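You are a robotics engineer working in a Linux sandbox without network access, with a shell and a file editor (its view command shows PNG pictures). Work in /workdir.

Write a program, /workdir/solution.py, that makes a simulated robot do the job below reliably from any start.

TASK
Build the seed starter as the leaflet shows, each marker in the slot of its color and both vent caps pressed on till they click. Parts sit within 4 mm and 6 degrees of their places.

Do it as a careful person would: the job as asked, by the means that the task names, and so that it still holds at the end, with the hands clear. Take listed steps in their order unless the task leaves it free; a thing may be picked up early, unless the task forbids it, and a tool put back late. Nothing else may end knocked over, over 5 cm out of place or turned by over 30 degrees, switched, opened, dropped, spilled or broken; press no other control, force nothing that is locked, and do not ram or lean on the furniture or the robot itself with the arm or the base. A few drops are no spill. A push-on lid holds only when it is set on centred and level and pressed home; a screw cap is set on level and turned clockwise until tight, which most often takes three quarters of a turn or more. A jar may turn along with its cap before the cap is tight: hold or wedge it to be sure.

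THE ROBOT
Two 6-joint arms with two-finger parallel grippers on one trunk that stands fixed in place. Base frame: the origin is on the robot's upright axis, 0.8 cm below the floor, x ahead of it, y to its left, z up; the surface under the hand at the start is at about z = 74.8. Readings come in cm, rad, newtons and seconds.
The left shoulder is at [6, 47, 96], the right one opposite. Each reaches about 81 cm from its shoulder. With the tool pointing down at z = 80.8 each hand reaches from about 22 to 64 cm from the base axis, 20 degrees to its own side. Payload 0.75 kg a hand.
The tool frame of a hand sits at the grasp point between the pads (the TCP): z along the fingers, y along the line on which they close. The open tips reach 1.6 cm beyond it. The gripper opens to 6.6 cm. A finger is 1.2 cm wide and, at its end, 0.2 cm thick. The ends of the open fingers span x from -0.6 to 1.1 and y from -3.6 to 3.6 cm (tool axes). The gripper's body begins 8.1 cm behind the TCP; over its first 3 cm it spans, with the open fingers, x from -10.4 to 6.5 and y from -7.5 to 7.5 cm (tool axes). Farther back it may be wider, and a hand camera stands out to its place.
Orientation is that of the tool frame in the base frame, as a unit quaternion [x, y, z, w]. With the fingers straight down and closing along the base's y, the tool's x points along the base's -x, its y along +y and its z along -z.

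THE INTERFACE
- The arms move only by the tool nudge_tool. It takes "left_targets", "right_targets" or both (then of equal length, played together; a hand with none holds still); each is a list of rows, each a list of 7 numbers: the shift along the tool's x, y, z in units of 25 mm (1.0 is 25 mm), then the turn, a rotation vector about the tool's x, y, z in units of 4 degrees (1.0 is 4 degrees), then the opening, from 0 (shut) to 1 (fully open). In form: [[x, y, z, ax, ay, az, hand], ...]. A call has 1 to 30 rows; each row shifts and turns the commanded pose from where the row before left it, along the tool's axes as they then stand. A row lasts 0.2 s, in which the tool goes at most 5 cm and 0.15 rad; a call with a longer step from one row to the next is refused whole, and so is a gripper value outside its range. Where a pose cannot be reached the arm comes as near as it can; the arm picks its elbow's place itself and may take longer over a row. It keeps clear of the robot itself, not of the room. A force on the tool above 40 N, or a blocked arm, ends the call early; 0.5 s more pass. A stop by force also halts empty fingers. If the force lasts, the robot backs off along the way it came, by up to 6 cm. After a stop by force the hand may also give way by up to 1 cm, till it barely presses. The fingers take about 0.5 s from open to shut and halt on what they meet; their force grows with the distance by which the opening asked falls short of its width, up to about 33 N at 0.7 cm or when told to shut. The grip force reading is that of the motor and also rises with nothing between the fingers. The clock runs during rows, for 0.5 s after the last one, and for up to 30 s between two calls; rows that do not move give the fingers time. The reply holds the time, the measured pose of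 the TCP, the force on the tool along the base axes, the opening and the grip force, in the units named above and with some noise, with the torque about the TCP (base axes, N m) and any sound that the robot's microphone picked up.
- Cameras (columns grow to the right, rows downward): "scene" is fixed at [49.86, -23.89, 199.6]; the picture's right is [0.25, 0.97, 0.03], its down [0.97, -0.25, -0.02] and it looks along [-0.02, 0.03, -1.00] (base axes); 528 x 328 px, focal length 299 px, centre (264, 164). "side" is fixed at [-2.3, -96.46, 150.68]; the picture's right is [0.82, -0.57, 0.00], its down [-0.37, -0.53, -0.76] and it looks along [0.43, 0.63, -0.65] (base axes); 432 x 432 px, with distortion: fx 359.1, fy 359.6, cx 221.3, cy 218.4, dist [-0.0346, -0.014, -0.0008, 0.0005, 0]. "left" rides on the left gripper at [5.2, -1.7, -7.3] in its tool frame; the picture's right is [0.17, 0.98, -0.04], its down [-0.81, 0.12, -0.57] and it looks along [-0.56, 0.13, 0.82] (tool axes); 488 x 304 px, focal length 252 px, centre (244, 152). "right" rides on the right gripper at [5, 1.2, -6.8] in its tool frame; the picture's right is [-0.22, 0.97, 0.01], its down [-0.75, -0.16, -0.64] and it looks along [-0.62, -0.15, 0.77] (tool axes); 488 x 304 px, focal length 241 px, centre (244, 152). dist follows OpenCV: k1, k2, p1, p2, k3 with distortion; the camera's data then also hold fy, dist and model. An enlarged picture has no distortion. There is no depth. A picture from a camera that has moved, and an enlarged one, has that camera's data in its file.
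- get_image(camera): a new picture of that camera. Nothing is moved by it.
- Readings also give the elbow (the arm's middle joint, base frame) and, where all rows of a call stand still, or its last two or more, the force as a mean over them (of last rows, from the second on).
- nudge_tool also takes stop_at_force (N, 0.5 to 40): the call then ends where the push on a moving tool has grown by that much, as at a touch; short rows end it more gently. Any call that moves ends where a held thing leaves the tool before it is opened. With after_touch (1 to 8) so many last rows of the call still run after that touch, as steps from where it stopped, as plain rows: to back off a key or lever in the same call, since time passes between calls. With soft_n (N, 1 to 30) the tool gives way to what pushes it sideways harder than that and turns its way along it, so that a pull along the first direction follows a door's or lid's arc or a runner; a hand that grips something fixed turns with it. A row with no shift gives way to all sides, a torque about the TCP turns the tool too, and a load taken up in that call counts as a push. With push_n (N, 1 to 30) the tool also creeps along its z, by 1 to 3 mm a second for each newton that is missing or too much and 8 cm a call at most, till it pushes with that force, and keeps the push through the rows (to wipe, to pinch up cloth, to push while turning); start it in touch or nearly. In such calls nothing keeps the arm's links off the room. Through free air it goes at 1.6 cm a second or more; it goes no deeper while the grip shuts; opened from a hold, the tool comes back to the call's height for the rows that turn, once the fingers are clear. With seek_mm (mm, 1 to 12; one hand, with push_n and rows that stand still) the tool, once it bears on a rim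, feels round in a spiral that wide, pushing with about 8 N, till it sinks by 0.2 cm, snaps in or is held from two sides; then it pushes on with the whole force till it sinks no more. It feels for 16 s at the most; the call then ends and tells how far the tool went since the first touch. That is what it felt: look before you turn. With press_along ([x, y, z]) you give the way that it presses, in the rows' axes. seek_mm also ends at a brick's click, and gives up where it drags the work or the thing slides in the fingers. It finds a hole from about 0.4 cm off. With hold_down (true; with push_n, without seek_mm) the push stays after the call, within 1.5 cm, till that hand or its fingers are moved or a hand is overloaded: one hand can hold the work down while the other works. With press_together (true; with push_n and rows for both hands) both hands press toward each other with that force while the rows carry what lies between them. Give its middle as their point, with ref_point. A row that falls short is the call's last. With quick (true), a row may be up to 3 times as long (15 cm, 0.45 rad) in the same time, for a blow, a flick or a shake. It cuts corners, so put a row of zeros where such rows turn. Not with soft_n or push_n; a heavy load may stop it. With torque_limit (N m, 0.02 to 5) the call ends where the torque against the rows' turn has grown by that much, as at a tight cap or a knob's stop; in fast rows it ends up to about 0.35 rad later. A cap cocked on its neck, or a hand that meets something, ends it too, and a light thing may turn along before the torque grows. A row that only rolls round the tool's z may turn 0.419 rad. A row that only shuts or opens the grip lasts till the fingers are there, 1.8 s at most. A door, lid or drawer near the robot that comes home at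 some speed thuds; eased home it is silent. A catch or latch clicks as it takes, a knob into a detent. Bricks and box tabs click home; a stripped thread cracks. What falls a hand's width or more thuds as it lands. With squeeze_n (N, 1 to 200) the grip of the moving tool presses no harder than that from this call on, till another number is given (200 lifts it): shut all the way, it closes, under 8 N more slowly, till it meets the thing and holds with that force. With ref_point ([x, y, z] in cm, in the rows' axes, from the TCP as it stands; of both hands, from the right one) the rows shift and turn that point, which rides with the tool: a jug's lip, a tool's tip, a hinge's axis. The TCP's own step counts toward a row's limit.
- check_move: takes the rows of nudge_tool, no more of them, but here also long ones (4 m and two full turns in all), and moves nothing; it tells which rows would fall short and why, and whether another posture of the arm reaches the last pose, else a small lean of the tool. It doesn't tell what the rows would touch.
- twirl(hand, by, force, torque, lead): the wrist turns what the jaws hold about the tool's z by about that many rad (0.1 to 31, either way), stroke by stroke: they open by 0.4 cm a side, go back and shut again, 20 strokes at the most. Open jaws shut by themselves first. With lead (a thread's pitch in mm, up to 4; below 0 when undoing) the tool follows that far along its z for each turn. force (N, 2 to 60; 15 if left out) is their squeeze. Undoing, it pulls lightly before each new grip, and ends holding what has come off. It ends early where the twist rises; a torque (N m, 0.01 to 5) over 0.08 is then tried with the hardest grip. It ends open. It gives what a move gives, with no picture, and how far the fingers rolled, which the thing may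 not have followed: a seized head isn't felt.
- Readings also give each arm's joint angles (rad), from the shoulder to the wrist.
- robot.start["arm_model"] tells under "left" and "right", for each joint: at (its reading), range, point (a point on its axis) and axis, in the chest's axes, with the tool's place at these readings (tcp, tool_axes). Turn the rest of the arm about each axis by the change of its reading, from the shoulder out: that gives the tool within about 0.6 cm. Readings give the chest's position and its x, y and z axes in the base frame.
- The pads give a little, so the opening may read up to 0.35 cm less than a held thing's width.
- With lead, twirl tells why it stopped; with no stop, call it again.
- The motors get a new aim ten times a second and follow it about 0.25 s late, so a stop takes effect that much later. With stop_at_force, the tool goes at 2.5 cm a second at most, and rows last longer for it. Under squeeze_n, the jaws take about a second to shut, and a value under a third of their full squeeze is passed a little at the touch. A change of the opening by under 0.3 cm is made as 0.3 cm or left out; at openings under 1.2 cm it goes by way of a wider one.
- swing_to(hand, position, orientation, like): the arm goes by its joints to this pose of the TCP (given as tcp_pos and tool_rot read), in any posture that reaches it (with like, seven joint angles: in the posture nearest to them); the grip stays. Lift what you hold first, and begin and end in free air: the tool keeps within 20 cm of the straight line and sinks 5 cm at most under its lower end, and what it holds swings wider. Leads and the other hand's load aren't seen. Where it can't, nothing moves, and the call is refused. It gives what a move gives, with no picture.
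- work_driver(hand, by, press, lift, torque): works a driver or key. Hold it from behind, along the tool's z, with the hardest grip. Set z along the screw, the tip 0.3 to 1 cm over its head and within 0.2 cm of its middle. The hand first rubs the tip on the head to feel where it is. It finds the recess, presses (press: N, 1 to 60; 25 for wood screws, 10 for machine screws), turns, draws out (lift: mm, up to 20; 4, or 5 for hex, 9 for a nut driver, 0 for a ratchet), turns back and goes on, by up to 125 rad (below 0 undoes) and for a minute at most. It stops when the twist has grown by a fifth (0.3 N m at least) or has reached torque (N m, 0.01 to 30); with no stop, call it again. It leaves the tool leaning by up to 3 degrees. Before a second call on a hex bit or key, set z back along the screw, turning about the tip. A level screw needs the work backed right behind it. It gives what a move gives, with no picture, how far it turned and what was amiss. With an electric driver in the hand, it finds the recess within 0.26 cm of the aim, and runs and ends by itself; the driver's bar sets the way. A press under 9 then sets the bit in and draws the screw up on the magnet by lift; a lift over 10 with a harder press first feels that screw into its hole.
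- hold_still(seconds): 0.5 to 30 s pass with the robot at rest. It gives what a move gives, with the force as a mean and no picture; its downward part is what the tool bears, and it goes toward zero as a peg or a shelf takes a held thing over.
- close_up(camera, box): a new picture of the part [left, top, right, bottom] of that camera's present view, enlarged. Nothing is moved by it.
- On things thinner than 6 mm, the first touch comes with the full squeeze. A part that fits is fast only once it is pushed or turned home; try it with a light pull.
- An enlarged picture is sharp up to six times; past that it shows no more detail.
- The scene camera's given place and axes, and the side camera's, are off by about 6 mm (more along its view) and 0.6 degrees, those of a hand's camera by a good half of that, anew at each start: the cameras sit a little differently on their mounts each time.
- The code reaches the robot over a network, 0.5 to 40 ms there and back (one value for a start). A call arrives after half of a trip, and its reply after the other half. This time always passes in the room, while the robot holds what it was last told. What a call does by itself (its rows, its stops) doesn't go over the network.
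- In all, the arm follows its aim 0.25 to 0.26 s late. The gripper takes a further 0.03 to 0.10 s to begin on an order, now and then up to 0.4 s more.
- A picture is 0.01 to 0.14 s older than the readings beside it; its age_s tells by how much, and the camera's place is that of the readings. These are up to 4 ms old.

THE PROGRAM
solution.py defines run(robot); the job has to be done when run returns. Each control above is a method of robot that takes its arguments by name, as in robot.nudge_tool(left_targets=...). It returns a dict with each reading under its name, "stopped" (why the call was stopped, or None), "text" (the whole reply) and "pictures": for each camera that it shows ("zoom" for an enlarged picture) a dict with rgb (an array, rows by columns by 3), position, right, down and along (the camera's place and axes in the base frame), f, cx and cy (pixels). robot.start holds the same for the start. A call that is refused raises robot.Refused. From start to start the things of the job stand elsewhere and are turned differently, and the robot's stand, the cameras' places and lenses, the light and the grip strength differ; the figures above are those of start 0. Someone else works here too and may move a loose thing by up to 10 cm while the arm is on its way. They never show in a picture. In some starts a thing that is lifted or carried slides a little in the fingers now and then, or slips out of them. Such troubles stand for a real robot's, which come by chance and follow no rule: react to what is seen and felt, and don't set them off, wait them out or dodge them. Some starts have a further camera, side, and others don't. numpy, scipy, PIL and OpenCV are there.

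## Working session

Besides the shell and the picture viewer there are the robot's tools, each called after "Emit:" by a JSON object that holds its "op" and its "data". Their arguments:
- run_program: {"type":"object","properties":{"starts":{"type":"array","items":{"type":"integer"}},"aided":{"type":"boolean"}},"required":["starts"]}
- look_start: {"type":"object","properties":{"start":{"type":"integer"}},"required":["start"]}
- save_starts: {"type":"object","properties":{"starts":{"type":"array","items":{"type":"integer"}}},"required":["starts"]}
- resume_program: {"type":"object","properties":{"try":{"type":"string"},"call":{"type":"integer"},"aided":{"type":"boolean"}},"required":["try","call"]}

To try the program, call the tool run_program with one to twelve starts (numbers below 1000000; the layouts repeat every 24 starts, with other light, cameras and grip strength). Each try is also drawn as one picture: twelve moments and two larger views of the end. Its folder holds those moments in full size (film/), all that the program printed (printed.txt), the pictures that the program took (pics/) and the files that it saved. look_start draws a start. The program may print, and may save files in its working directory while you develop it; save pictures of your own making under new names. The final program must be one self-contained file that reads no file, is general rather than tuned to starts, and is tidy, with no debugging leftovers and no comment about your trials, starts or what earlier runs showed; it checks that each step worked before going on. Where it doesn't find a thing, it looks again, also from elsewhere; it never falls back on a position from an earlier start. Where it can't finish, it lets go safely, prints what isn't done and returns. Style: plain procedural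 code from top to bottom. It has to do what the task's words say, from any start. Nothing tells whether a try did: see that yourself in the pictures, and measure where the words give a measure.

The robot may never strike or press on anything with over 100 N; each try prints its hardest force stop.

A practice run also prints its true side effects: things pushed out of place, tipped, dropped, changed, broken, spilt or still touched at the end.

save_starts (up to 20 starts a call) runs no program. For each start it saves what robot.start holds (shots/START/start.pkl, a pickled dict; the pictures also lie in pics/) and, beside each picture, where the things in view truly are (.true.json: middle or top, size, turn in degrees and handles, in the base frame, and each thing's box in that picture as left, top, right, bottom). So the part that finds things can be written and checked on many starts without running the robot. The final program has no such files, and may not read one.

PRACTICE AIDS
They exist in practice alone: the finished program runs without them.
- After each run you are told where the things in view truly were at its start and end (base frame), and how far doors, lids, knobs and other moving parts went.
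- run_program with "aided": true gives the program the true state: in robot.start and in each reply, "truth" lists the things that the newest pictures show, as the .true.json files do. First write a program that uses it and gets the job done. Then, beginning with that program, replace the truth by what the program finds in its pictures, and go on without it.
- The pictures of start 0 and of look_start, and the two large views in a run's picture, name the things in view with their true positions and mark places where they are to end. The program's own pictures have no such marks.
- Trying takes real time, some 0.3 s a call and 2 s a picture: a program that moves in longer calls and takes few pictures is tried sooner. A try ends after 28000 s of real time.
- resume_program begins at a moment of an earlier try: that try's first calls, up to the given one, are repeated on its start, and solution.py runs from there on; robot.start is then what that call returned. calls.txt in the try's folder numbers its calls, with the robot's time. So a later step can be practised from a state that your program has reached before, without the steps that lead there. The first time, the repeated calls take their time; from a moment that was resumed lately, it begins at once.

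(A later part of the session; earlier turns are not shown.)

```bash
cd /workdir && sed -n 1,330p src/i_job.py
```

```text
# ---------------------------------------------------------------- taking and setting parts

SQUEEZE = {"pot": 20}
# How far above its seat a part may come to rest and still be in, how often it is tried in one grip, and the offsets of one try after another.
GAPS = {"leg": 0.4, "deck": 0.35, "pot": 2.6, "marker": 0.7, "dome": 0.22, "cap": 0.4}
TRIES = {"leg": 11, "deck": 11, "pot": 9, "marker": 17, "dome": 6, "cap": 11}
SCATTER = 0.1 * np.array([(0, 0), (0, 0), (1, 0), (-1, 0), (0, 0.8), (0, -0.8), (0, 0), (2, 0), (-2, 0), (1, 0.8), (-1, -0.8),
                          (-1, 0.8), (1, -0.8), (3, 0), (-3, 0), (0, 1.6), (0, -1.6)])
STIFFNESS = np.array([43, 280, 227, 10, 80, 10]) * 100.0


def spot(world, arm, thing, radius):
    """Measure a loose thing with the hand's camera. Tells whether it is there."""
    T, kind = thing["pose"], thing["kind"]
    round_one = kind in AMOUNTS and tilt_of(T) < 0.2
    rise, tilt = (radius, radius / 10) if thing.get("fallen") else (0.3 if kind in LARGE else 0.12, 0.006)
    slack = (radius, radius, rise, tilt, tilt, 0.002 if round_one else 0.08)
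    picture, shape = look(world, arm)[0], shape_of(world, thing)
    if kind == "marker" and not is_lying(thing):
        found = locate_marker(picture, showing(world, thing), T, *((1.5, 1.5) if radius > 1 else (0, 0.75)))
    else:
        turns = np.linspace(-0.04, 0.04, 5) * radius if kind in LARGE else (0.0,)
        found = locate_best(picture, shiny(shape) if radius < 1 else shape, T, slack, (radius / 3, radius), turns=turns,
                            pivot=pose(carry(T, (kind in ("pot", "marker")) * 4 * UP)))
    if found["share"] > 0.45:
        thing["pose"] = found["pose"]
    return found["share"] > 0.45


def discard(world, thing):
    world["vacant"].append(thing["pose"])
    forget(world, thing)


def examine(world, thing):
    """Have a hand look at a small fallen thing from the side, since its height and slant hardly show from above."""
    middle = middle_of(world, thing)
    views = np.array([hand_pose(middle[:3, 3], yaw, lean) @ pose((-1.5, 0, -8)) for yaw in np.arange(0, 6.2, 0.26) for lean in (0.2, 0.5)])
    views[:, 2, 3] += (1 - headroom(height_maps(world)[2], views, np.vstack([HAND_BODY, finger_points(FULL_OPENING)]))).clip(0)
    costs = np.array([strain(arm, views).clip(0, 5) + shortfall(arm, views) + abs(views[:, :3, 0] @ middle[:3, 2]) for arm in world["arms"]])
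    arm, found = world["arms"][costs.min(1).argmin()], {"share": 0}
    arm["opening"] = FULL_OPENING
    if travel(world, arm, views[costs.min(0).argmin()]):
        picture, ray = look(world, arm)[0], (world["scene"]["place"] - middle)[:3, 3]
        starts = [pose(ray / ray[2] * rise) @ middle @ swivel(pitch, 0) for rise in np.arange(-4, 1.6, 0.5)
                  for pitch in ((-0.4, -0.2, 0, 0.2, 0.4) if thing["kind"] == "marker" else (0,)) if middle[2, 3] + rise > world["table"] - 0.2]
        found = max((locate([picture], shape_of(world, thing), T @ inv(middle) @ thing["pose"], (0.25, 0.25, 0.3, 0.1, 0.1, 0.05), 0.5, pivot=pose(T[:3, 3]))
                     for T in starts), key=merit)
        _say('EXAMINE', _name(thing), found["share"], found["count"], carry(found["pose"], 2.8 * UP), tilt_of(found["pose"]))
    if found["share"] < 0.5:
        discard(world, thing)
        return
    thing["pose"] = found["pose"]
    keep_above_table(world, thing)
    world["things"] = [other for other in world["things"] if other is thing or other.get("colour", "") != thing.get("colour")]
    world["racked"] = [colour for colour in world["racked"] if colour != thing.get("colour")]


def holding(arm, give=0.6):
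    return arm["width"] > max(arm["gauge"] - give, 0.25 * arm["gauge"])


def has_slid(arm):
    """Whether the load has moved in the fingers since it was measured, which shows in their opening."""
    return bool(arm["load"]) and abs(arm["width"] - arm["width seen"]) > 0.015


def clicked(arm):
    return arm["sounds"][-1:] not in ([], ["pop"])


def inspect_load(world, arm, pictures, sunk=False):
    """Measure how the load sits in the fingers; from then on it hides what lies behind it in these pictures."""
    tool, shape = tool_at(arm), shiny((showing if sunk else shape_of)(world, arm["load"]))
    pinch, slack = tool @ pose(PINCH), np.array([0.08, 0.025, 0.06, 0.012, 0.05, 0.012])
    found = locate(pictures, shape, tool @ arm["hold"], slack, pivot=pinch)
    if arm["load"]["kind"] != "marker":
        slid = locate(pictures, shape, tool @ arm["hold"], 5 * slack, 1.2, np.arange(-0.4, 0.41, 0.05), 1, pinch)
        gain = 1.15 if arm["load"]["kind"] == "pot" else 1.4
        found = slid if slid["share"] > 0.65 and slid["count"] * slid["share"] > gain * found["count"] * found["share"] else found
    elif not sunk:
        swung = [locate(pictures, shape, pinch @ swivel(turn, 1) @ pose(-PINCH) @ arm["hold"], slack, pivot=pinch) for turn in np.arange(-0.56, 0.6, 0.08)]
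        found = max([found] + [other for other in swung if merit(other) > 1.05 * merit(found) + 2], key=merit)
    if found["share"] > 0.4:
        arm["hold"] = inv(tool) @ found["pose"]
    arm["width seen"] = arm["width"]
    for picture in pictures:
        hide(picture, shape, tool @ arm["hold"])


def relax(arm):
    """Let the motors aim at where the joints are, so that the hand presses on nothing."""
    arm["direction"] = 0
    send(arm, [arm["q"] + lead(arm, arm["q"], 0)] * 2)


def press(arm, force):
    """Aim the motors so far beyond where the joints are that the pinch bears down with this force."""
    nudged = carry_all(forward(arm, arm["q"] + 1e-3 * np.eye(6)), PINCH[None])[:, 0]
    give = -force * (nudged - carry(forward(arm, arm["q"]), PINCH))[:, 2] / 1e-3 / STIFFNESS
    aim = arm["q"] + lead(arm, arm["q"], np.clip(give / 0.004, -1, 1)) + give
    return send(arm, [*np.linspace(arm["aim"], aim, 7)[1:], aim])


def let_go(world, arm):
    """Open the jaws and back off; the load is noted where it was held. Jaws that are hemmed in are eased upward first."""
    thing, width = arm["load"], jaw_width(arm)
    relax(arm)
    if thing:
        thing["pose"], arm["load"] = tool_at(arm) @ arm["hold"], None
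        world["things"].append(thing)
    for _ in range(3):
        set_grip(arm, width + 1.2)
        if arm["width"] > arm["opening"] - 0.3:
            break
        set_grip(arm, arm["width"])
        glide(arm, raised(tool_at(arm), 1))
    glide(arm, tool_at(arm) @ HOVER)
    return thing


def side_views(world, arm, tool, asides):
    """Tool poses beside this one, from which the camera sees what is between the jaws from the side."""
    heights, points = height_maps(world)[1], hand_points(world, arm)
    views = [tool @ pose((0, aside, -abs(aside) / 3)) for aside in asides]
    views = [raised(view, max(0, 0.8 - headroom(heights, view, points))) for view in views]
    return [view for view in views if np.isfinite(strain(arm, view))] or [tool]


def pick(world, plan):
    arm, thing, grip = plan["arm"], plan["thing"], plan["grip"]
    arm["opening"] = min(plan["width"] + 1.8, FULL_OPENING)
    asides = (4, -4, 2, -2) if thing["kind"] == "marker" and not is_lying(thing) else ()
    if not travel(world, arm, side_views(world, arm, thing["pose"] @ grip @ HOVER, asides)[0]):
        return False
    for distance, radius in ((1.8, 2.0), (0.0, 0.5)):
        if not spot(world, arm, thing, radius):
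            world["vacant"].append(thing["pose"])
            if not (built_on(world, thing) or thing.get("fallen")):
                forget(world, thing)
            return False
        if asides and distance:
            glide(arm, thing["pose"] @ grip @ HOVER)
        settle(arm, thing["pose"] @ grip @ pose(-distance * UP), 0.2 + distance / 10)
    if thing["kind"] == "marker" and is_lying(thing):
        press(arm, 4)
    set_grip(arm, 0.0, SQUEEZE.get(thing["kind"], 200))
    arm["gauge"] = plan["width"]
    if not holding(arm) or arm["width"] > arm["gauge"] + 0.3:
        let_go(world, arm)
        return False
    hold = inv(tool_at(arm)) @ thing["pose"]
    arm.update(load=thing, sounds=[], hold=pose(-carry(hold @ grip, PINCH) * [0, 1, 0]) @ hold)
    forget(world, thing)
    thing["fallen"] = False
    world["racked"] = [colour for colour in world["racked"] if colour != thing.get("colour")]
    return True


def best_turn(world, arm, T, lift):
    """Among the poses that are like T for the load, the one to which this arm can best bring it as it is held."""
    options = T @ symmetries(arm["load"]["kind"])
    poses = options @ inv(arm["hold"])
    cost = hand_cost(arm, height_maps(world), poses, arm["gauge"] + 0.8, lift).clip(0, 20) + 20 * shortfall(arm, poses)
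    return options[(cost + size(turn_of(inv(tool_at(arm)) @ poses)) / 10).argmin()]


def set_down(world, arm, T):
    """Stand the load on the table."""
    T = best_turn(world, arm, T, 3)
    if not (travel(world, arm, raised(T, 1.5) @ inv(arm["hold"])) and holding(arm, np.inf)):
        return False
    inspect_load(world, arm, look(world, arm))
    settle(arm, raised(T, 1) @ inv(arm["hold"]), 0.3)
    shift(arm, -(gap_to(arm, T) + 0.25) * UP)
    _say('   set', gap_to(arm, T), arm["force"].round())
    let_go(world, arm)["pose"] = T
    return True


def mouth_shape(world, thing):
    makers = {"leg": socket_shape, "pot": hole_shape, "cap": ring_shape}
    shape = slot_shape(thing["colour"]) if thing["kind"] == "marker" else makers[thing["kind"]]()
    return moved(shape, flat(0, 0, -SEATS[thing["kind"]][2] * world["scale"]), world["scale"])


def spot_host(world, picture, host, seat):
    """Measure with a hand's camera the part that has this seat. Gives its level pose as that arm sees it, or None."""
    T = pose_of(host)
    hide_built(world, picture, host)
    found = locate_best(picture, with_pots(world, host), T, (1, 1, 0.2, 0.008, 0.008, 0.03), (0, 0.6, 1.5), pivot=T @ pose(seat[:3, 3]))
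    return flat(*carry(found["pose"], seat[:3, 3]), yaw_of(found["pose"])) @ pose(-seat[:3, 3]) if found["share"] > 0.4 else None


def seat_from_hand(world, arm, host, seat, sunk=False):
    """Measure a small load and its seat with the hand's camera. Gives the seat's pose as this arm sees it, or None."""
    thing = arm["load"]
    wide, near = look(world, arm, carry(pose_of(host) @ seat, (SEATS[thing["kind"]][3] + 0.8) * UP))
    unscreened = dict(near, screens=[])
    inspect_load(world, arm, [wide, near], sunk)
    T = spot_host(world, wide, host, seat)
    if T is None:
        return None
    put(host, raised(T, (pose_of(host) - T)[2, 3]))
    hide_built(world, near, host)
    mouth = mouth_shape(world, thing)
    found = locate([near], mouth, T @ seat, (0.1, 0.1, 0.04, 0.001, 0.001, 0.003))
    target = found["pose"] if found["share"] > 0.5 else T @ seat
    gaping = sunk and thing["kind"] == "marker" and locate([unscreened], mouth[-1:], target, [0.001] * 6)["share"] > 0.6
    return None if gaping else target


def scout(world, plan):
    """A large part will hide its seat from the hand that holds it, so that hand has a look at the seat beforehand."""
    arm, host = plan["arm"], host_for(world, plan["thing"]["kind"])
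    views = raised(plan["place"] @ symmetries(plan["thing"]["kind"]) @ plan["grip"], 2) @ HOVER
    view = views[strain(arm, views).argmin()]
    view = next((T for T in (view @ pose((4, 0, -5)), view @ pose((2, 0, -2))) if np.isfinite(strain(arm, T))), view)
    T = spot_host(world, look(world, arm)[0], host, np.eye(4)) if travel(world, arm, view) else None
    arm["offset"] = np.eye(4) if T is None else T @ inv(pose_of(host))


def seat_from_above(world, arm, host, seat):
    """Measure a large load, and make sure from above that its seat has stayed. Gives the seat's pose as this arm sees it, or None."""
    inspect_load(world, arm, look(world, arm))
    held, before = tool_at(arm) @ arm["hold"], pose_of(host)
    picture = look_down(world, arm, before[:3, 3])
    hide(picture, [dict(part, corners=part["corners"] * 1.04) for part in shape_of(world, arm["load"])], held)
    if not recheck(world, picture, host):
        return None
    if apart(before, pose_of(host)) < (0.8 if host["kind"] == "deck" else 0.4):
        put(host, before)
    return arm["offset"] @ pose_of(host) @ seat


def unveiled(picture):
    """A picture with the contrast of what lies under the dome restored."""
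    return dict(picture, screens=list(picture["screens"]), tones={tone: 4 * likeness(picture, tone) for tone in ("clay", "dark", *COLOURS)})


def seat_through_dome(world, arm, host, seat):
    """Measure the held dome and, through it, the rims of the pots. Gives the seat's pose as this arm sees it."""
    picture = look(world, arm)[0]
    veiled = unveiled(picture)
    inspect_load(world, arm, [picture])
    hide(veiled, [part for part in shape_of(world, arm["load"]) if part["tone"] == "green"], tool_at(arm) @ arm["hold"])
    found = locate_best(veiled, pot_rims(world, host), arm["offset"] @ pose_of(host), (0.4, 0.4, 0.05, 0.002, 0.002, 0.002), (0, 0.7))
    if found["share"] > 0.25:
        arm["offset"] = found["pose"] @ inv(pose_of(host))
    return arm["offset"] @ pose_of(host) @ seat


def gap_to(arm, target):
    return (tool_at(arm) @ arm["hold"] - target)[2, 3]


def feel_in(arm, force):
    """Push down and feel around until the load sinks into its seat."""
    send(arm, [arm["aim"]] * 3, push_n=force, seek_mm=3, press_along=(-tool_at(arm)[2, :3]).tolist())


def miss_of(arm, target):
    return twist(inv(target) @ tool_at(arm) @ arm["hold"])


def home_in(world, arm, foot, mouth, tolerance):
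    """Bring the foot, a pose in the tool's frame, a little way through the mouth.

    The hand comes down again and again along one slanting way, on which no joint turns back, till it stops right over the mouth.
    """
    goal = mouth @ inv(foot)
    reach = carry(goal, -arm["links"][2] * UP) - arm["shoulder"]
    outward = unit(reach * [1, 1, 0])
    sinking = outward * max(0, reach[2]) / size(reach[:2]) - UP
    way, drift = sinking + (outward + np.cross(UP, outward)) / 3, sinking + 0.12 * outward
    if not step_over(world, arm, pose(-1.3 * sinking) @ goal):
        return False
    for attempt, height in enumerate([0.8] + [0.35] * 11):
        start, *path = (angles_for(arm, pose(-height * drift - back * way) @ goal) for back in (0, 0.5, 1, 1, 0.67, 0.33, 0))
        if has_slid(arm) or not follow(arm, path, start=start):
            return False
        left = (tool_at(arm) @ foot - mouth)[:3, 3]
        if size(left + left[2] * drift) < tolerance + 0.005 * attempt and 0.1 < left[2] < 0.6:
            done = shift(arm, (left[2] + 0.55) * sinking)
            _say('   pecks', attempt + 1, 'bite', twist(inv(mouth) @ tool_at(arm) @ foot)[:3], arm["force"].round())
            return done
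        if attempt > 1 and size(left) > 1.2:
            break
    _say('   NOT HOMED', attempt, left)
    return False


def lower_into(world, arm, target):
    """Set the load into its seat; if it lands on the rim, feel for the way in. Tells whether it is down."""
    kind = arm["load"]["kind"]
    depth = SEATS[kind][3] * world["scale"]
    if kind == "dome":
        over = home_in(world, arm, arm["hold"], raised(target, MARKER_HEIGHT * world["scale"] + 0.4), 0.12)
    else:
        over = step_over(world, arm, raised(target, APPROACH[kind]) @ inv(arm["hold"]))
    if not (over and home_in(world, arm, arm["hold"], raised(target, depth), 0.15 if kind == "pot" else 0.055)):
        return False
    if kind == "pot":
        depth -= 0.4
        glide(arm, raised(target, depth - 1.1) @ inv(arm["hold"]), stride=0.7, touching=True)
        _say('   deeper', miss_of(arm, target)[:3], arm["force"].round())
    if gap_to(arm, target) < depth - 0.25:
        glide(arm, raised(target, DROP.get(kind, 0) - 0.4) @ inv(arm["hold"]), stride=0.7, touching=True)
        _say('   down', miss_of(arm, target)[:3], arm["force"].round())
    for attempt in range(0 if kind in ("pot", "marker") else 3):
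        level = gap_to(arm, target)
        if holding(arm) and not clicked(arm) and level > GAPS[kind]:
            feel_in(arm, 10)
            _say('   felt', miss_of(arm, target), arm["force"].round())
            if gap_to(arm, target) > level - 0.15:
                break
    return clicked(arm) or gap_to(arm, target) < GAPS[kind]


def thread_in(world, arm, host, seat):
    """Lower the dome by small steps inside the rim of the deck, keeping it centred. Tells whether it has got inside."""
    near_rim = sunk = 0
    for _ in range(30):
        target = seat_through_dome(world, arm, host, seat)
        miss = miss_of(arm, target)
        inside = miss[2] + abs(miss[3:5]) @ [8.5, 12] < 0.55
        near_rim += miss[2] < 0.75 and not inside
        sunk += miss[2] < 0.3
        if miss[2] < 0.95: _say('   lean step', (100 * miss[[0, 1, 5, 3, 4, 2]] * [1, 1, 12, 8.5, 12, 1]).round().astype(int))
        if miss[2] < 0.16 or sunk > 2 or near_rim > 8 or not holding(arm):
```

```bash
cd /workdir && sed -n 330,600p src/i_job.py
```

```text
        if miss[2] < 0.16 or sunk > 2 or near_rim > 8 or not holding(arm):
            break
        centred = size(miss[[0, 1, 5]] * [1, 1, 10]) < 0.11 + 0.3 * max(0, miss[2] - 0.8)
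        sway(arm, arm["hold"][:3, 3], -0.35 * target[:3, :2] @ miss[:2], -0.35 * miss[5], 0.14 * (inside or centred))
    return inside


def ease_into(world, arm, host, seat, target):
    """Lower the dome round the markers without jolting the deck, and release it just over its seat. Tells whether it has got there."""
    if not home_in(world, arm, arm["hold"], raised(target, MARKER_HEIGHT * world["scale"] + 1.2), 0.12):
        return False
    for heights in [(5.5, 4.5, 3.5, 2.6, 2.0, 1.5)] + [(2.0, 1.5)] * 3:
        for height in heights:
            if not ease(arm, angles_for(arm, raised(target, height) @ inv(arm["hold"])) - arm["q"], 4) or gap_to(arm, target) > height + 1.2:
                return False
            if height in (4.5, 2.0):
                target = seat_through_dome(world, arm, host, seat)
        if not holding(arm) or thread_in(world, arm, host, seat):
            set_grip(arm, 0.0, 2)
            set_grip(arm, arm["gauge"] + 1.2)
            _say('   lean dropped', 0)
            return True
        glide(arm, *(raised(target, height) @ inv(arm["hold"]) for height in (3.2, 2.6)), stride=0.6)
    return False


def lookout(world, arm, host, seat):
    """A tool pose near the seat at which the load leaves the seat, or the part that has it, in view."""
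    thing, target = arm["load"], pose_of(host) @ seat
    goal = raised(target, APPROACH[thing["kind"]]) @ inv(arm["hold"])
    x, y = np.mgrid[-7:7.1, -7:7.1:0.5].reshape(2, -1)
    offsets = carry(swivel(yaw_of(target)), np.c_[x, y, 0 * x])
    options = flat(*offsets.T) @ goal
    cost = strain(arm, options).clip(0, 4) / 4 + shortfall(arm, options) + 0.5 * failed_near(arm, options, 1.5)
    if thing["kind"] in LARGE:
        cost += size(offsets - 7 * unit((arm["shoulder"] - goal[:3, 3]) * [1, 1, 0])) / 10 - size(offsets).clip(0, 7) / 5
    else:
        view = dict(arm["view"], screens=[])
        hide(view, finger_shape(arm["gauge"], 7.5) + moved(shape_of(world, thing), arm["hold"]), np.eye(4))
        pixels = project(view, carry_all(inv(options) @ target, np.vstack([part["corners"][::3] for part in mouth_shape(world, thing)])))
        shown = np.all([within(view, pixels, 15)] + [outside(screen, pixels) > 6 for screen in view["screens"]], axis=0)
        cost += 0.08 * size(offsets) - shown.mean(1) - 0.05 * (thing["kind"] == "marker") * np.sign(seat[1, 3]) * offsets @ pose_of(host)[:3, 1]
    goal = options[cost.argmin()]
    return raised(goal, max(0, 0.8 - headroom(height_maps(world)[1], goal, hand_points(world, arm))))


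def line_up(world, arm, host, seat):
    """Hold the load near its seat and measure both. Gives the seat's pose as this arm sees it, or None."""
    target, measure = None, seat_from_above if arm["load"]["kind"] in LARGE else seat_from_hand
    for _ in range(3):
        before = pose_of(host) @ seat @ inv(arm["hold"])
        if not (holding(arm) and step_over(world, arm, lookout(world, arm, host, seat))):
            return None
        target = measure(world, arm, host, seat)
        if target is None:
            arm["failures"].append(tool_at(arm))
            recheck(world, look_down(world, arm, pose_of(host)[:3, 3]), host, 12)
        elif apart(before, target @ inv(arm["hold"])) < 1:
            break
    if target is not None and arm["load"]["kind"] == "dome":
        near = all(step_over(world, arm, raised(target, height) @ inv(arm["hold"])) for height in (APPROACH["dome"], APPROACH["dome"] - 1.2))
        target = seat_through_dome(world, arm, host, seat) if near else None
    return target


def fits(kind, miss):
    """Whether a part at this pose, relative to its seat, is down in it."""
    edge = 10 * tilt_of(miss) if kind in LARGE else 0
    return (size(carry(miss, SEATS[kind][3] * UP)[:2]) < (0.5 if kind in ("marker", "cap") else 0.9)
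            and miss[2, 3] + edge < (0.42 if kind in LARGE else 0.7) and tilt_of(miss) < 0.2)


def is_seated(world, arm, host, seat, target):
    """Before letting go, make sure by sight that the load is down in its seat, or for a pot, that it will drop into it."""
    kind = arm["load"]["kind"]
    if kind in ("deck", "pot"):
        inspect_load(world, arm, look(world, arm), sunk=True)
    elif kind == "dome":
        target = seat_through_dome(world, arm, host, seat)
    elif kind == "marker":
        target = seat_from_hand(world, arm, host, seat, sunk=True)
    else:
        return True
    _say('   seated', target is not None and miss_of(arm, target))
    return target is not None and fits(kind, inv(raised(target, 2 * DROP.get(kind, 0))) @ tool_at(arm) @ arm["hold"])


def gapes(world, picture, thing, T):
    """Whether the seat at T shows the edges that this part would hide if it were in."""
    mouth = mouth_shape(world, thing)
    T = locate([picture], mouth, T, (0.1, 0.1, 0.04, 0.001, 0.001, 0.003))["pose"]
    _, pixels, normals, pieces = trace(picture, mouth, T, 2)
    behind = np.any([outside(silhouette(picture, T, part["corners"]), pixels) < -2 for part in showing(world, thing)], axis=0)
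    if behind.sum() < 3:
        return True
    gaps, falls = find_edges(picture, mouth, pixels[behind], normals[behind], pieces[behind], 2)
    return np.mean((falls > SHARP_EDGE) & (abs(gaps) < 1.5)) > 0.55


def confirm(world, arm, thing, host, seat):
    """Measure a part that the hand has let go, if need be from more sides. Tells whether it is in this seat.

    Legs and caps may hardly show against what is behind them; then it is enough that their seat is covered.
    """
    kind, shape, slack = thing["kind"], shiny(showing(world, thing)), (0.3, 0.3, 0.3, 0.04, 0.04, 0.04)
    for view in side_views(world, arm, tool_at(arm), (5, -5, -2.5, 2.5) if kind == "marker" else (0, 3.5, -3.5)):
        if apart(view, tool_at(arm)) > 1 and not glide(arm, view):
            continue
        picture = look(world, arm)[0]
        unscreened = dict(picture, screens=list(picture["screens"]))
        found = max((locate_best(picture, shape, thing["pose"] @ swivel(turn, 0), slack, (0, 0.7, 1.5, 3) if kind in LARGE else (0, 0.7))
                     for turn in ((0, -0.08, 0.08) if kind == "marker" else (0,))), key=merit)
        hide(picture, shape, found["pose"])
        T = arm["offset"] @ pose_of(host) if kind in LARGE else spot_host(world, picture, host, seat)
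        if T is not None:
            miss = inv(T @ seat) @ found["pose"]
            _say('   confirm', found["share"], miss[:3, 3], tilt_of(miss))
            seen = found["share"] > 0.52 and fits(kind, miss)
            if not gapes(world, unscreened, thing, T @ seat) if kind in ("leg", "cap") else seen:
                thing["pose"] = found["pose"] if seen else raised(T @ seat, 0.2)
                return True
    return False


def press_home(world, arm, cap, host, seat):
    """Press a cap with the shut fingertips. Tells whether it has clicked and has not popped off again."""
    opening, lookout_pose = arm["opening"], tool_at(arm)
    for _ in range(3):
        tip = np.array([0.3 - np.clip(5 * lookout_pose[2, 0], -0.5, 0.5), 0, 1.6])
        top = pose(carry(cap["pose"], 1.37 * world["scale"] * UP))
        set_grip(arm, 0.0)
        if home_in(world, arm, pose(tip, -turn_of(lookout_pose)), top, 0.1):
            for force in (8, 13, 18, 23, 28, 32):
                if (force > 8 and clicked(arm)) or not press(arm, force) or carry(tool_at(arm), tip)[2] < top[2, 3] - 1.1:
                    break
                _say('   pressed', carry(tool_at(arm), tip) - top[:3, 3], arm["force"].round())
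        relax(arm)
        glide(arm, raised(tool_at(arm), 1.5))
        arm["opening"] = opening
        glide(arm, lookout_pose)
        if not confirm(world, arm, cap, host, seat) or clicked(arm):
            break
    return clicked(arm)


def note_fall(world, thing):
    thing["fallen"] = True
    world["dropped"].add(thing["kind"])


def place(world, arm, number):
    """Build the load into the seat with this number. Tells whether that worked."""
    thing, kind = arm["load"], arm["load"]["kind"]
    host, hold, misses = host_for(world, kind), arm["hold"], 0
    for attempt, (x, y) in enumerate(SCATTER[:TRIES[kind]]):
        frame = raised(pose_of(host), DROP.get(kind, 0))
        seat = inv(frame) @ best_turn(world, arm, frame @ seat_poses(world, kind)[number], APPROACH[kind])
        target = line_up(world, arm, host, seat)
        if target is None:
            misses += 1
            if misses > 2 or not (holding(arm) and find_stack(world, overview(world))):
                return False
            continue
        gently = kind == "dome" and world["capped"] and attempt < 3
        down = ease_into(world, arm, host, seat, target) if gently else lower_into(world, arm, target @ flat(x, y, 0)) and is_seated(world, arm, host, seat, target)
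        if down or not holding(arm):
            let_go(world, arm)
            if gently or kind in DROP:
                thing["pose"] = target
            done = (confirm(world, arm, thing, host, seat) or clicked(arm)) and (kind != "cap" or press_home(world, arm, thing, host, seat))
            if not done:
                note_fall(world, thing)
            elif suits(thing, number):
                thing.update(host=host, seat=seat, number=number)
            return done
        arm["failures"].append(target @ inv(arm["hold"]))
        met_marker = kind == "dome" and 1.5 < gap_to(arm, target) < MARKER_HEIGHT
        relax(arm)
        glide(arm, raised(tool_at(arm), max(0, APPROACH[kind] - gap_to(arm, target))), stride=0.9)
        inspect_load(world, arm, look(world, arm))
        if met_marker or (kind in ("pot", *LARGE) and apart(hold, arm["hold"]) > 2.5):
            break
    return False


def put_back(world, arm):
    """Stand whatever the hand still holds on the nearest free spot."""
    if arm["load"] and holding(arm, np.inf):
        maps = height_maps(world)
        spots = free_spots(world, arm["load"], maps)
        poses = spots[:, None] @ symmetries(arm["load"]["kind"]) @ inv(arm["hold"])
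        cost = hand_cost(arm, maps, poses, arm["gauge"] + 1.8, 3).min(1).clip(0, 20) + size((spots - tool_at(arm))[:, :2, 3]) / 30
        if len(spots) and set_down(world, arm, spots[cost.argmin()]):
            return
        if holding(arm, np.inf):
            send(arm, [angles_for(arm, raised(tool_at(arm), world["table"] + 2 - tool_at(arm)[2, 3]))], stop_at_force=12)
    if arm["load"]:
        note_fall(world, let_go(world, arm))


def slide(world, arm, way):
    """Draw the load over the table, and on by as much as the soft arm has fallen short."""
    done = follow(arm, paced(arm, np.array([tool_at(arm), *(raised(way[1:], 0.25) @ inv(arm["hold"]))]), 0.9), touching=True)
    if done:
        shift(arm, ((way[-1] - tool_at(arm) @ arm["hold"])[:3, 3] * [1, 1, 0]).clip(-1.2, 1.2))
    _say('   slid', twist(inv(way[-1]) @ tool_at(arm) @ arm["hold"]), arm["force"].round())
    glide(arm, raised(tool_at(arm), -0.3), touching=True)
    thing = let_go(world, arm)
    thing["pose"] = flat(*thing["pose"][:2, 3], world["table"], yaw_of(thing["pose"]))
    survey(world, overview(world))
    return done


def carry_out(world, plan):
    arm = plan["arm"]
    if plan["thing"]["kind"] in LARGE and "number" in plan:
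        scout(world, plan)
    if not pick(world, plan):
        arm["failures"].append(plan["thing"]["pose"] @ plan["grip"])
        return False
    if "way" in plan:
        return slide(world, arm, plan["way"])
    T = plan["thing"]["pose"]
    done = glide(arm, pose(2.6 * (T[:3, 2] if tilt_of(T) < 1.2 else UP)) @ tool_at(arm), stride=0.9)
    if done:
        inspect_load(world, arm, look(world, arm))
        done = place(world, arm, plan["number"]) if "number" in plan else set_down(world, arm, plan["place"])
    if not done:
        put_back(world, arm)
    return done


def fill_seats(world, kind):
    """Build in parts of a kind until all are in or something goes wrong."""
    sited = kind not in ("leg", "deck")
    if kind == "dome":
        set_markers_upright(world)
    for _ in range(24):
        plan = None if sited else plan_site(world)
        sited = not plan
        plan = plan or plan_next(world, kind)
        if not (plan and carry_out(world, plan) and open_seats(world, kind)):
            return


def due(world):
    """The kinds of parts that are still to be built in, in their order."""
    return [kind for kind in SEATS if open_seats(world, kind)]


def build(world):
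    """Work through the leaflet. Before each step and after each mishap, look everything over anew."""
    rounds = dict.fromkeys(SEATS, 0)
    while due(world) and rounds[due(world)[0]] < 10:
        survey(world, overview(world))
        for thing in loose(world, "marker", *AMOUNTS):
            if thing.get("fallen") and thing["kind"] not in due(world)[1:] and (thing["kind"] != "marker" or is_lying(thing)):
                examine(world, thing)
        for kind in due(world)[:1]:
            rounds[kind] += 1
            if rounds[kind] % 3 == 0:
                look_around(world, kind if all_of(world, "reservoir") else "reservoir")
            if world["stack seen"] and all_of(world, SEATS[kind][0]):
                fill_seats(world, kind)
```

```bash
cd /workdir && ./xx 074 075 076 077 078 079 080 081; cat dev/cyc.py; cat src/z_log.py | head -120
```

```text
t 30 {} [0.79 0.96 0.69 0.17 1.4 -1.11] [0 0 0 0 0 0 0 0 0 0 0 -1 -1 -1] [0 0 0 0 0 0 0 0 0 0 0 0 0 0] [0 15 30 45 59 74 89 104 119 133 148 163 178 193]
t 12 {} [0.8 0.98 0.71 0.16 1.37 -1.1] [0 1 3 2 8 3 5 5 -1 5 3 -7 -4 -2] [0 1 4 4 8 6 14 14 16 21 20 20 23 25] [0 15 19 19 34 32 34 49 33 46 46 40 55 67]
t 2 {} [0.79 0.98 0.73 0.17 1.35 -1.11] [0 7 3 2 7 14 14 11 17 15 15 16 16 18] [0 1 2 3 2 9 9 8 13 13 13 14 11 15] [0 8 7 9 5 19 25 21 31 28 33 33 32 33]
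t 2 {'quick': True} [0.79 0.98 0.74 0.16 1.34 -1.11] [0 2 2 2 5 7 10 12 13 5 11 10 11 13] [0 0 1 -1 -1 3 7 10 9 0 4 8 8 10] [0 0 5 3 10 22 31 29 29 14 29 35 34 33]
s 0 {} [0.79 0.98 0.75 0.17 1.34 -1.12] [0 -1 -1 -2 -1 1 2 -1 0 -1 -2 -2 -5 -3] [0 -2 -3 -2 -1 -1 -2 0 -1 -2 -4 -3 -3 -5] [0 -1 4 3 1 0 3 1 3 2 2 0 3 -1]
s 0 {} [0.79 0.97 0.75 0.16 1.33 -1.11] [0 2 3 8 -1 6 7 3 4 6 7 8 1 -1] [0 -2 0 2 -2 3 3 0 0 2 2 2 -3 -5] [0 12 16 18 11 21 21 11 19 18 21 21 9 12]
265:-4,-4,0<32320-> 211:-2,2,-1 194:-2,2,-1 174:-2,0,-2 143:-4,-4,-3 113:0,5,-3 109:-1,3,-3 95:-2,2,-3 81:-2,2,-3 70:-3,0,-3 59:-4,0,-4 41:-5,-2,-4 27:-5,-4,-4 10:-1,1,-4<72720-> tilt [-2. 1.] D <62620-> [-1. 0. 8.] <62620->
256:5,-9,4<-2320-> 206:6,-1,2 186:6,-2,3 163:7,1,4 134:5,-4,3 92:-3,13,5* 84:-5,6,4* 84:-5,7,4* 84:-5,6,4* 86:-7,0,-6* 85:-7,0,-5* 76:-7,-1,-5* 75:26,2,-4* 73:19,10,-2* 76:-3,0,-2 76:-4,1,-2 72:-5,-14,-2* 68:-5,-11,-1* 59:6,-2,1 59:7,-1,2 56:5,-7,2 42:4,-11,2 21:6,-2,1 tilt [-3. 1.] D <-2620-> [11. -3. 7.] <-26206>
275:2,0,-3<-2320-> 231:0,-4,-5 203:14,0,5 161:0,5,5 147:0,-1,4 127:-3,-6,4 115:-3,-6,4 94:1,2,3 91:1,3,2 80:0,-2,2 64:0,-3,2 51:-1,-3,2 38:-1,-4,3 26:-2,-4,2 tilt [-4. 2.] D <-2620-> [-0. -4. 10.] <-26206>
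294:4,-5,2<-2320-> 246:-9,-6,2 196:-6,7,1 169:-8,1,0 148:-8,1,0 126:-8,2,0 115:0,0,-1 105:8,2,-1 80:8,4,-1* 80:7,1,0 77:6,-2,0 61:6,-6,0 45:5,-3,0 27:11,-3,2 24:9,-6,1 14:5,-6,2 tilt [-1. -6.] D <-2320-> [5. -8. 10.] <-23206>
124:-2,3,-1<-2320-> 110:-2,4,-1 99:-1,6,-1 78:0,11,0<-2420->* 68:4,6,1<-3838-> 67:4,6,2 64:4,4,1 62:4,4,0 52:5,0,1<-3848-> 50:5,3,0<-3737-> 45:5,5,0<-2737-> 45:5,4,0 45:5,2,0<-2727-> 18:0,-3,5<-8585-> 10:3,-16,7<-7676-> 9:3,-18,7 7:4,-27,11 9:4,-27,10 tilt [-9. -3.] D [12. -21. 0.] <-6666->
129:-3,10,1<-2320-> 129:-3,11,1 98:-1,18,1* 91:5,-8,-1* 91:5,-6,0* 91:6,-8,-1* 91:6,-11,0* 88:-11,-3,0* 86:-11,4,0* 86:-11,0,0* 84:30,12,2* 83:0,11,4* 83:0,11,3* 88:6,-19,0* 88:-8,-12,1* 83:0,12,3<-2520->* 82:0,12,3<-2620->* 82:3,-13,-3<-6620->* 81:4,-12,-3<-6621->* 81:3,-9,-4<-6620->* 81:4,-9,-3* 73:-7,3,-3* 72:-4,6,-1* 72:-4,4,-1 72:-4,6,-1 71:-5,1,-1 72:-6,-4,-2* 63:5,6,0 63:6,6,0 64:4,3,0 48:2,-5,0 38:2,-6,-1 19:12,-3,2 20:12,-5,2 15:11,-8,2 10:11,-9,2 10:10,-11,2<-7620-> tilt [-1. -2.] D [11. -11. 9.] <-6630->
113:16,-2,7<-2320->* 86:7,12,8* 86:6,12,8* 85:6,9,-1* 74:6,12,-1<-2520->* 79:-3,-15,-2<-2630->* 79:-2,-12,-3* 76:-5,8,-1* 76:-4,4,-2 77:-7,-4,-2* 77:-7,-5,-2* 72:-7,-4,-2<-2730->* 71:-5,4,1 71:-5,4,1 72:-6,0,1<-2630-> 71:-7,-6,1<-2730->* 71:-8,-6,0* 68:-11,-9,1* 65:-14,-9,1* 59:-13,-5,6<-2630-> 29:17,14,5<-3631-> tilt [11. 6.] D [15. 18. 16.] <-6660->
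"""cyc.py RUN... : marker cycle in brief"""
import sys;sys.path.insert(0,'/workdir/dev')
from show import *
NM=['tomato','squash','basil','carrot','radish','aster'];V=os.environ.get('V')
for r in sys.argv[1:]:
    run,L=load(r.replace('_','_start'));S=['-']*6;st={}
    for i,c in enumerate(L['log'],1):
        for x in c.get('r',{}).get('truth') or []:
            if x['name'].endswith('marker'):S[NM.index(x['name'].split()[0])]=str(min(int(x['tilt']),9))
        st[i]=''.join(S)
    o=r+':';last='------';mode=None;n=0
    for l in open(run+'/trace.txt'):
        w=l.split()
        if len(w)<2 or not w[0].isdigit():continue
        t=None;i=int(w[0])
        if w[1]=='PICK' and w[2] in('dome','cap'):t=(' pushes %d'%n if n else '')+'\n %d %s%s w%s'%(i,w[2],'>'*(w[-1]=='None'),w[-3]);n=0
        elif w[1]=='lean' and w[2]=='face':n+=1
        elif w[1]=='lean' and w[2]=='veil':s=np.array(w[4:]+[0],int);t=' '+w[3][0]+'SuUuS'[s.argmax()%5]+('%d'%s.max())*int(s.max()<75)
        elif w[1]=='lean' and w[2]=='step':t=''.join(' '+x for x in w[3:]) if V else ' '+w[-1][:-1]
        elif w[1]=='lean' and w[2]=='dropped':t=' drop@'+''.join(w[3:4])
        elif w[1] in('felt','down') and 'dome' in o:t=' '+w[1]
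        elif 'heard' in l and 'dome' in o:t=' '+re.findall(r'heard: ([^|\n]*)',l)[0]
        elif 'FAILED' in l:t=' '+w[1]+'!'
        elif w[1]=='END':t=' END %d %ss'%(i,w[3])
        if t is not None:
            if st.get(i,last)!=last:last=st[i];t=' <%s>'%last+t if '\n' in t else t+' <%s>'%last
            o+=t
    print(o)


import pickle as _pickle, time as _time, traceback as _tb, sys as _sys
np.set_printoptions(precision=2, suppress=True, linewidth=200)
_G = {}
class _Logged:
    def __init__(s, robot):
        s.r = robot; s.start = dict(robot.start, **_G.get('start', {})); s.Refused = robot.Refused; s.log = []; s.notes = []; s.fits = []; s.lines = []; s.worlds = []
    def __getattr__(s, name):
        def f(**kw):
            t = _time.time()
            try: r = getattr(s.r, name)(**kw)
            except s.Refused as e:
                s.log.append(dict(name=name, kw=kw, refused=str(e))); _say('REFUSED', e); raise
            rec = {k: v for k, v in r.items() if k != 'pictures'}
            rec['pictures'] = {c: {a: b for a, b in p.items() if a != 'rgb'} for c, p in r.get('pictures', {}).items()}
            s.log.append(dict(name=name, kw=kw, r=rec, dt=_time.time() - t))
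            for p in r.get('pictures', {}).values(): p['id'] = len(s.log)
            if name == 'nudge_tool':
                odd = [l for l in r['text'].split('\n') if not l.startswith(('clock', 'left_', 'right_', 'chest', 'left joints', 'right joints', 'stops so'))]
                if odd: _say('  TEXT', ' | '.join(odd).replace('tool went since the first touch', '').replace('stopped in row ', 'stop ').replace(' and bears again, or is held from two sides', '')[:200])
            return r
        return f
def _say(*a):
    L = _G['L']; L.lines.append('%d %s' % (len(L.log), ' '.join(('%.2f' % x) if isinstance(x, (float, np.floating)) else ' '.join(str(x).split()).replace('[ ', '[').replace(' ]', ']') if isinstance(x, np.ndarray) else str(x) for x in a)))
def _wrap(name):
    def deco(g):
        if name in globals():
            f = globals()[name]
            globals()[name] = lambda *a, **k: g(f, *a, **k)
    return deco
@_wrap('make_picture')
def _(f, data): return dict(f(data), id=data.get('id'))
@_wrap('locate')
def _(f, pictures, shape, T, *a, **k):
    r = f(pictures, shape, T, *a, **k)
    if pictures[0].get('id'):
        who = _sys._getframe(2).f_code.co_name; L = _G['L']
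        if _G.get('quiet'): return r
        L.fits.append(dict(who=who, at=len(L.log), pics=[dict(id=p['id'], place=p['place'], screens=list(p['screens'])) for p in pictures], shape=shape, T=T, a=a, k=k, r=r))
        d = twist(inv(T) @ r['pose'])
        if who not in ('inspect_load', '<genexpr>', 'gapes'): _say('    fit#%d' % (len(L.fits) - 1), who, r['share'], r['count'], d[:3], np.degrees(d[3:]).round(1))
    return r
for _n in ('locate_best', 'locate_marker'):
    @_wrap(_n)
    def _(f, p, shape, T, *a, **k):
        _G['quiet'] = 1; r = f(p, shape, T, *a, **k); _G['quiet'] = 0; who = _sys._getframe(2).f_code.co_name.replace('<genexpr>', 'confirm'); L = _G['L']; d = twist(inv(T) @ r['pose'])
        L.fits.append(dict(who=who, at=len(L.log), pics=[dict(id=p['id'], place=p['place'], screens=list(p['screens']))], shape=shape, T=T, a=a, k=k, r=r))
        _say('    fit#%d' % (len(L.fits) - 1), who, r['share'], r['count'], d[:3], np.degrees(d[3:]).round(1)); return r
@_wrap('inspect_load')
def _(f, world, arm, *a, **kw):
    h = arm['hold']; n = len(_G['L'].fits); r = f(world, arm, *a, **kw); d = twist(inv(h) @ arm['hold']); F = _G['L'].fits
    k = min(range(n, len(F)), key=lambda k: abs(F[k]['r']['pose'] - tool_at(arm) @ arm['hold']).sum())
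    _say('    fit#%d' % k, 'load' if k == n else 'SLID', F[k]['r']['share'], F[k]['r']['count'], d[:3], np.degrees(d[3:]).round(1)); return r
def _snap(world):
    w = {k: v for k, v in world.items() if k not in ('robot', 'scene', 'room', 'top', 'paints')}
    w['arms'] = [{k: v for k, v in a.items() if k not in ('robot', 'view')} for a in world['arms']]; w['eye'] = world['scene']['place']
    _G['L'].worlds.append((len(_G['L'].log), _pickle.dumps(w)))
def _name(t): return t.get('colour', t['kind'])
@_wrap('survey')
def _(f, world, *a):
    old = {id(t): (t, pose_of(t)[:3, 3].copy()) for t in world['things']}
    f(world, *a); _snap(world)
    new = [_name(t) + '(%.0f,%.0f%s)' % (*pose_of(t)[:2, 3], ' lying' * int(tilt_of(pose_of(t)) > .5)) for t in world['things'] if not any(_name(o) == _name(t) and size(p - pose_of(t)[:3, 3]) < .7 for o, p in old.values())]
    _say('SURVEY', len(world['things']), *(new if old else []), *['%s z%.1f t%.2f' % (_name(t), t['pose'][2, 3] - world['table'], tilt_of(t['pose'])) for t in world['things'] if t.get('fallen')])
@_wrap('least_squares')
def _(f, *a, **k):
    r = f(*a, **k); _G['ls'] = r; return r
@_wrap('get_bearings')
def _(f, world):
    _G['world'] = world
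    r = f(world); n = len(world['errors'])
    _say('CAL table', world['table'], 'scale %.4f' % world['scale'], 'prior', size(world['errors']), 'tool', world['errors'][13:16], world['errors'][32:35], 'res', size(_G['ls'].fun[n:].reshape(-1, 6)).round().astype(int))
    return r
@_wrap('pick')
def _(f, world, plan):
    t = plan['thing']; _snap(world)
    _say('PICK', _name(t), plan['arm']['side'], pose_of(t)[:2, 3].round(), 'lean', np.pi - tilt_of(plan['grip']), 'w', plan['width'], 'to', plan.get('number'))
    r = f(world, plan); _say(' picked' if r else ' PICK FAILED', 'width', plan['arm']['width']); return r
@_wrap('look_around')
def _(f, world, kind):
    n = len(_G['L'].log); f(world, kind)
    if len(_G['L'].log) > n: _snap(world); _say('AROUND', kind, *['%s %s %.2f' % (_name(t), t['pose'][:3, 3].round(1), t.get('score', 0)) for t in loose(world, kind)])
_DROPS = {}
@_wrap('send')
def _(f, arm, aims, **k):
    t = arm['load']
    if t and _DROPS.get(t['kind']) and len(aims) > 11 and _sys._getframe(3).f_code.co_name == 'cross_over' and not t.get('was') and arm['width'] > .4:
        t['was'] = 1
        if _DROPS[t['kind']].pop(0):
            n = int(np.random.default_rng().integers(5, len(aims) - 4)); f(arm, aims[:n]); _say('DROP', t['kind'], (tool_at(arm) @ arm['hold'])[:3, 3].round())
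            arm['opening'] = min(6.6, arm['gauge'] + 1); f(arm, aims[n:n + 3]); arm['opening'] = 0; f(arm, [arm['aim']] * 4); return False
    r = f(arm, aims, **k); _G['L'].log[-1].update(aim=aims[-1], q=arm['q']); return r
for _n in ('place', 'set_down', 'slide', 'press_home'):
    @_wrap(_n)
    def _(f, *a, _n=_n):
        r = f(*a); _say(' ' + _n, 'ok' if r else 'FAILED'); return r
_run = run
def run(robot):
    L = _G['L'] = _Logged(robot); t0 = _time.time()
    try:
        _run(L)
        w = _G['world']; look_down(w, w['arms'][0], pose_of(all_of(w, 'reservoir')[0])[:3, 3] + 8 * UP)
    except Exception:
        _say(_tb.format_exc()[-900:]); print(_tb.format_exc()[-120:])
    finally:
        _say('END real %.0f cpu %.0f' % (_time.time() - t0, _time.process_time()))
        if 'world' in _G: _snap(_G['world'])
        st = dict(L.start); st['pictures'] = {c: dict(p) for c, p in st['pictures'].items()}
        _pickle.dump(dict(log=L.log, notes=L.notes, fits=L.fits, worlds=L.worlds, start=st), open('log.pkl', 'wb'))
        open('trace.txt', 'w').write('\n'.join(L.lines) + '\n')
```

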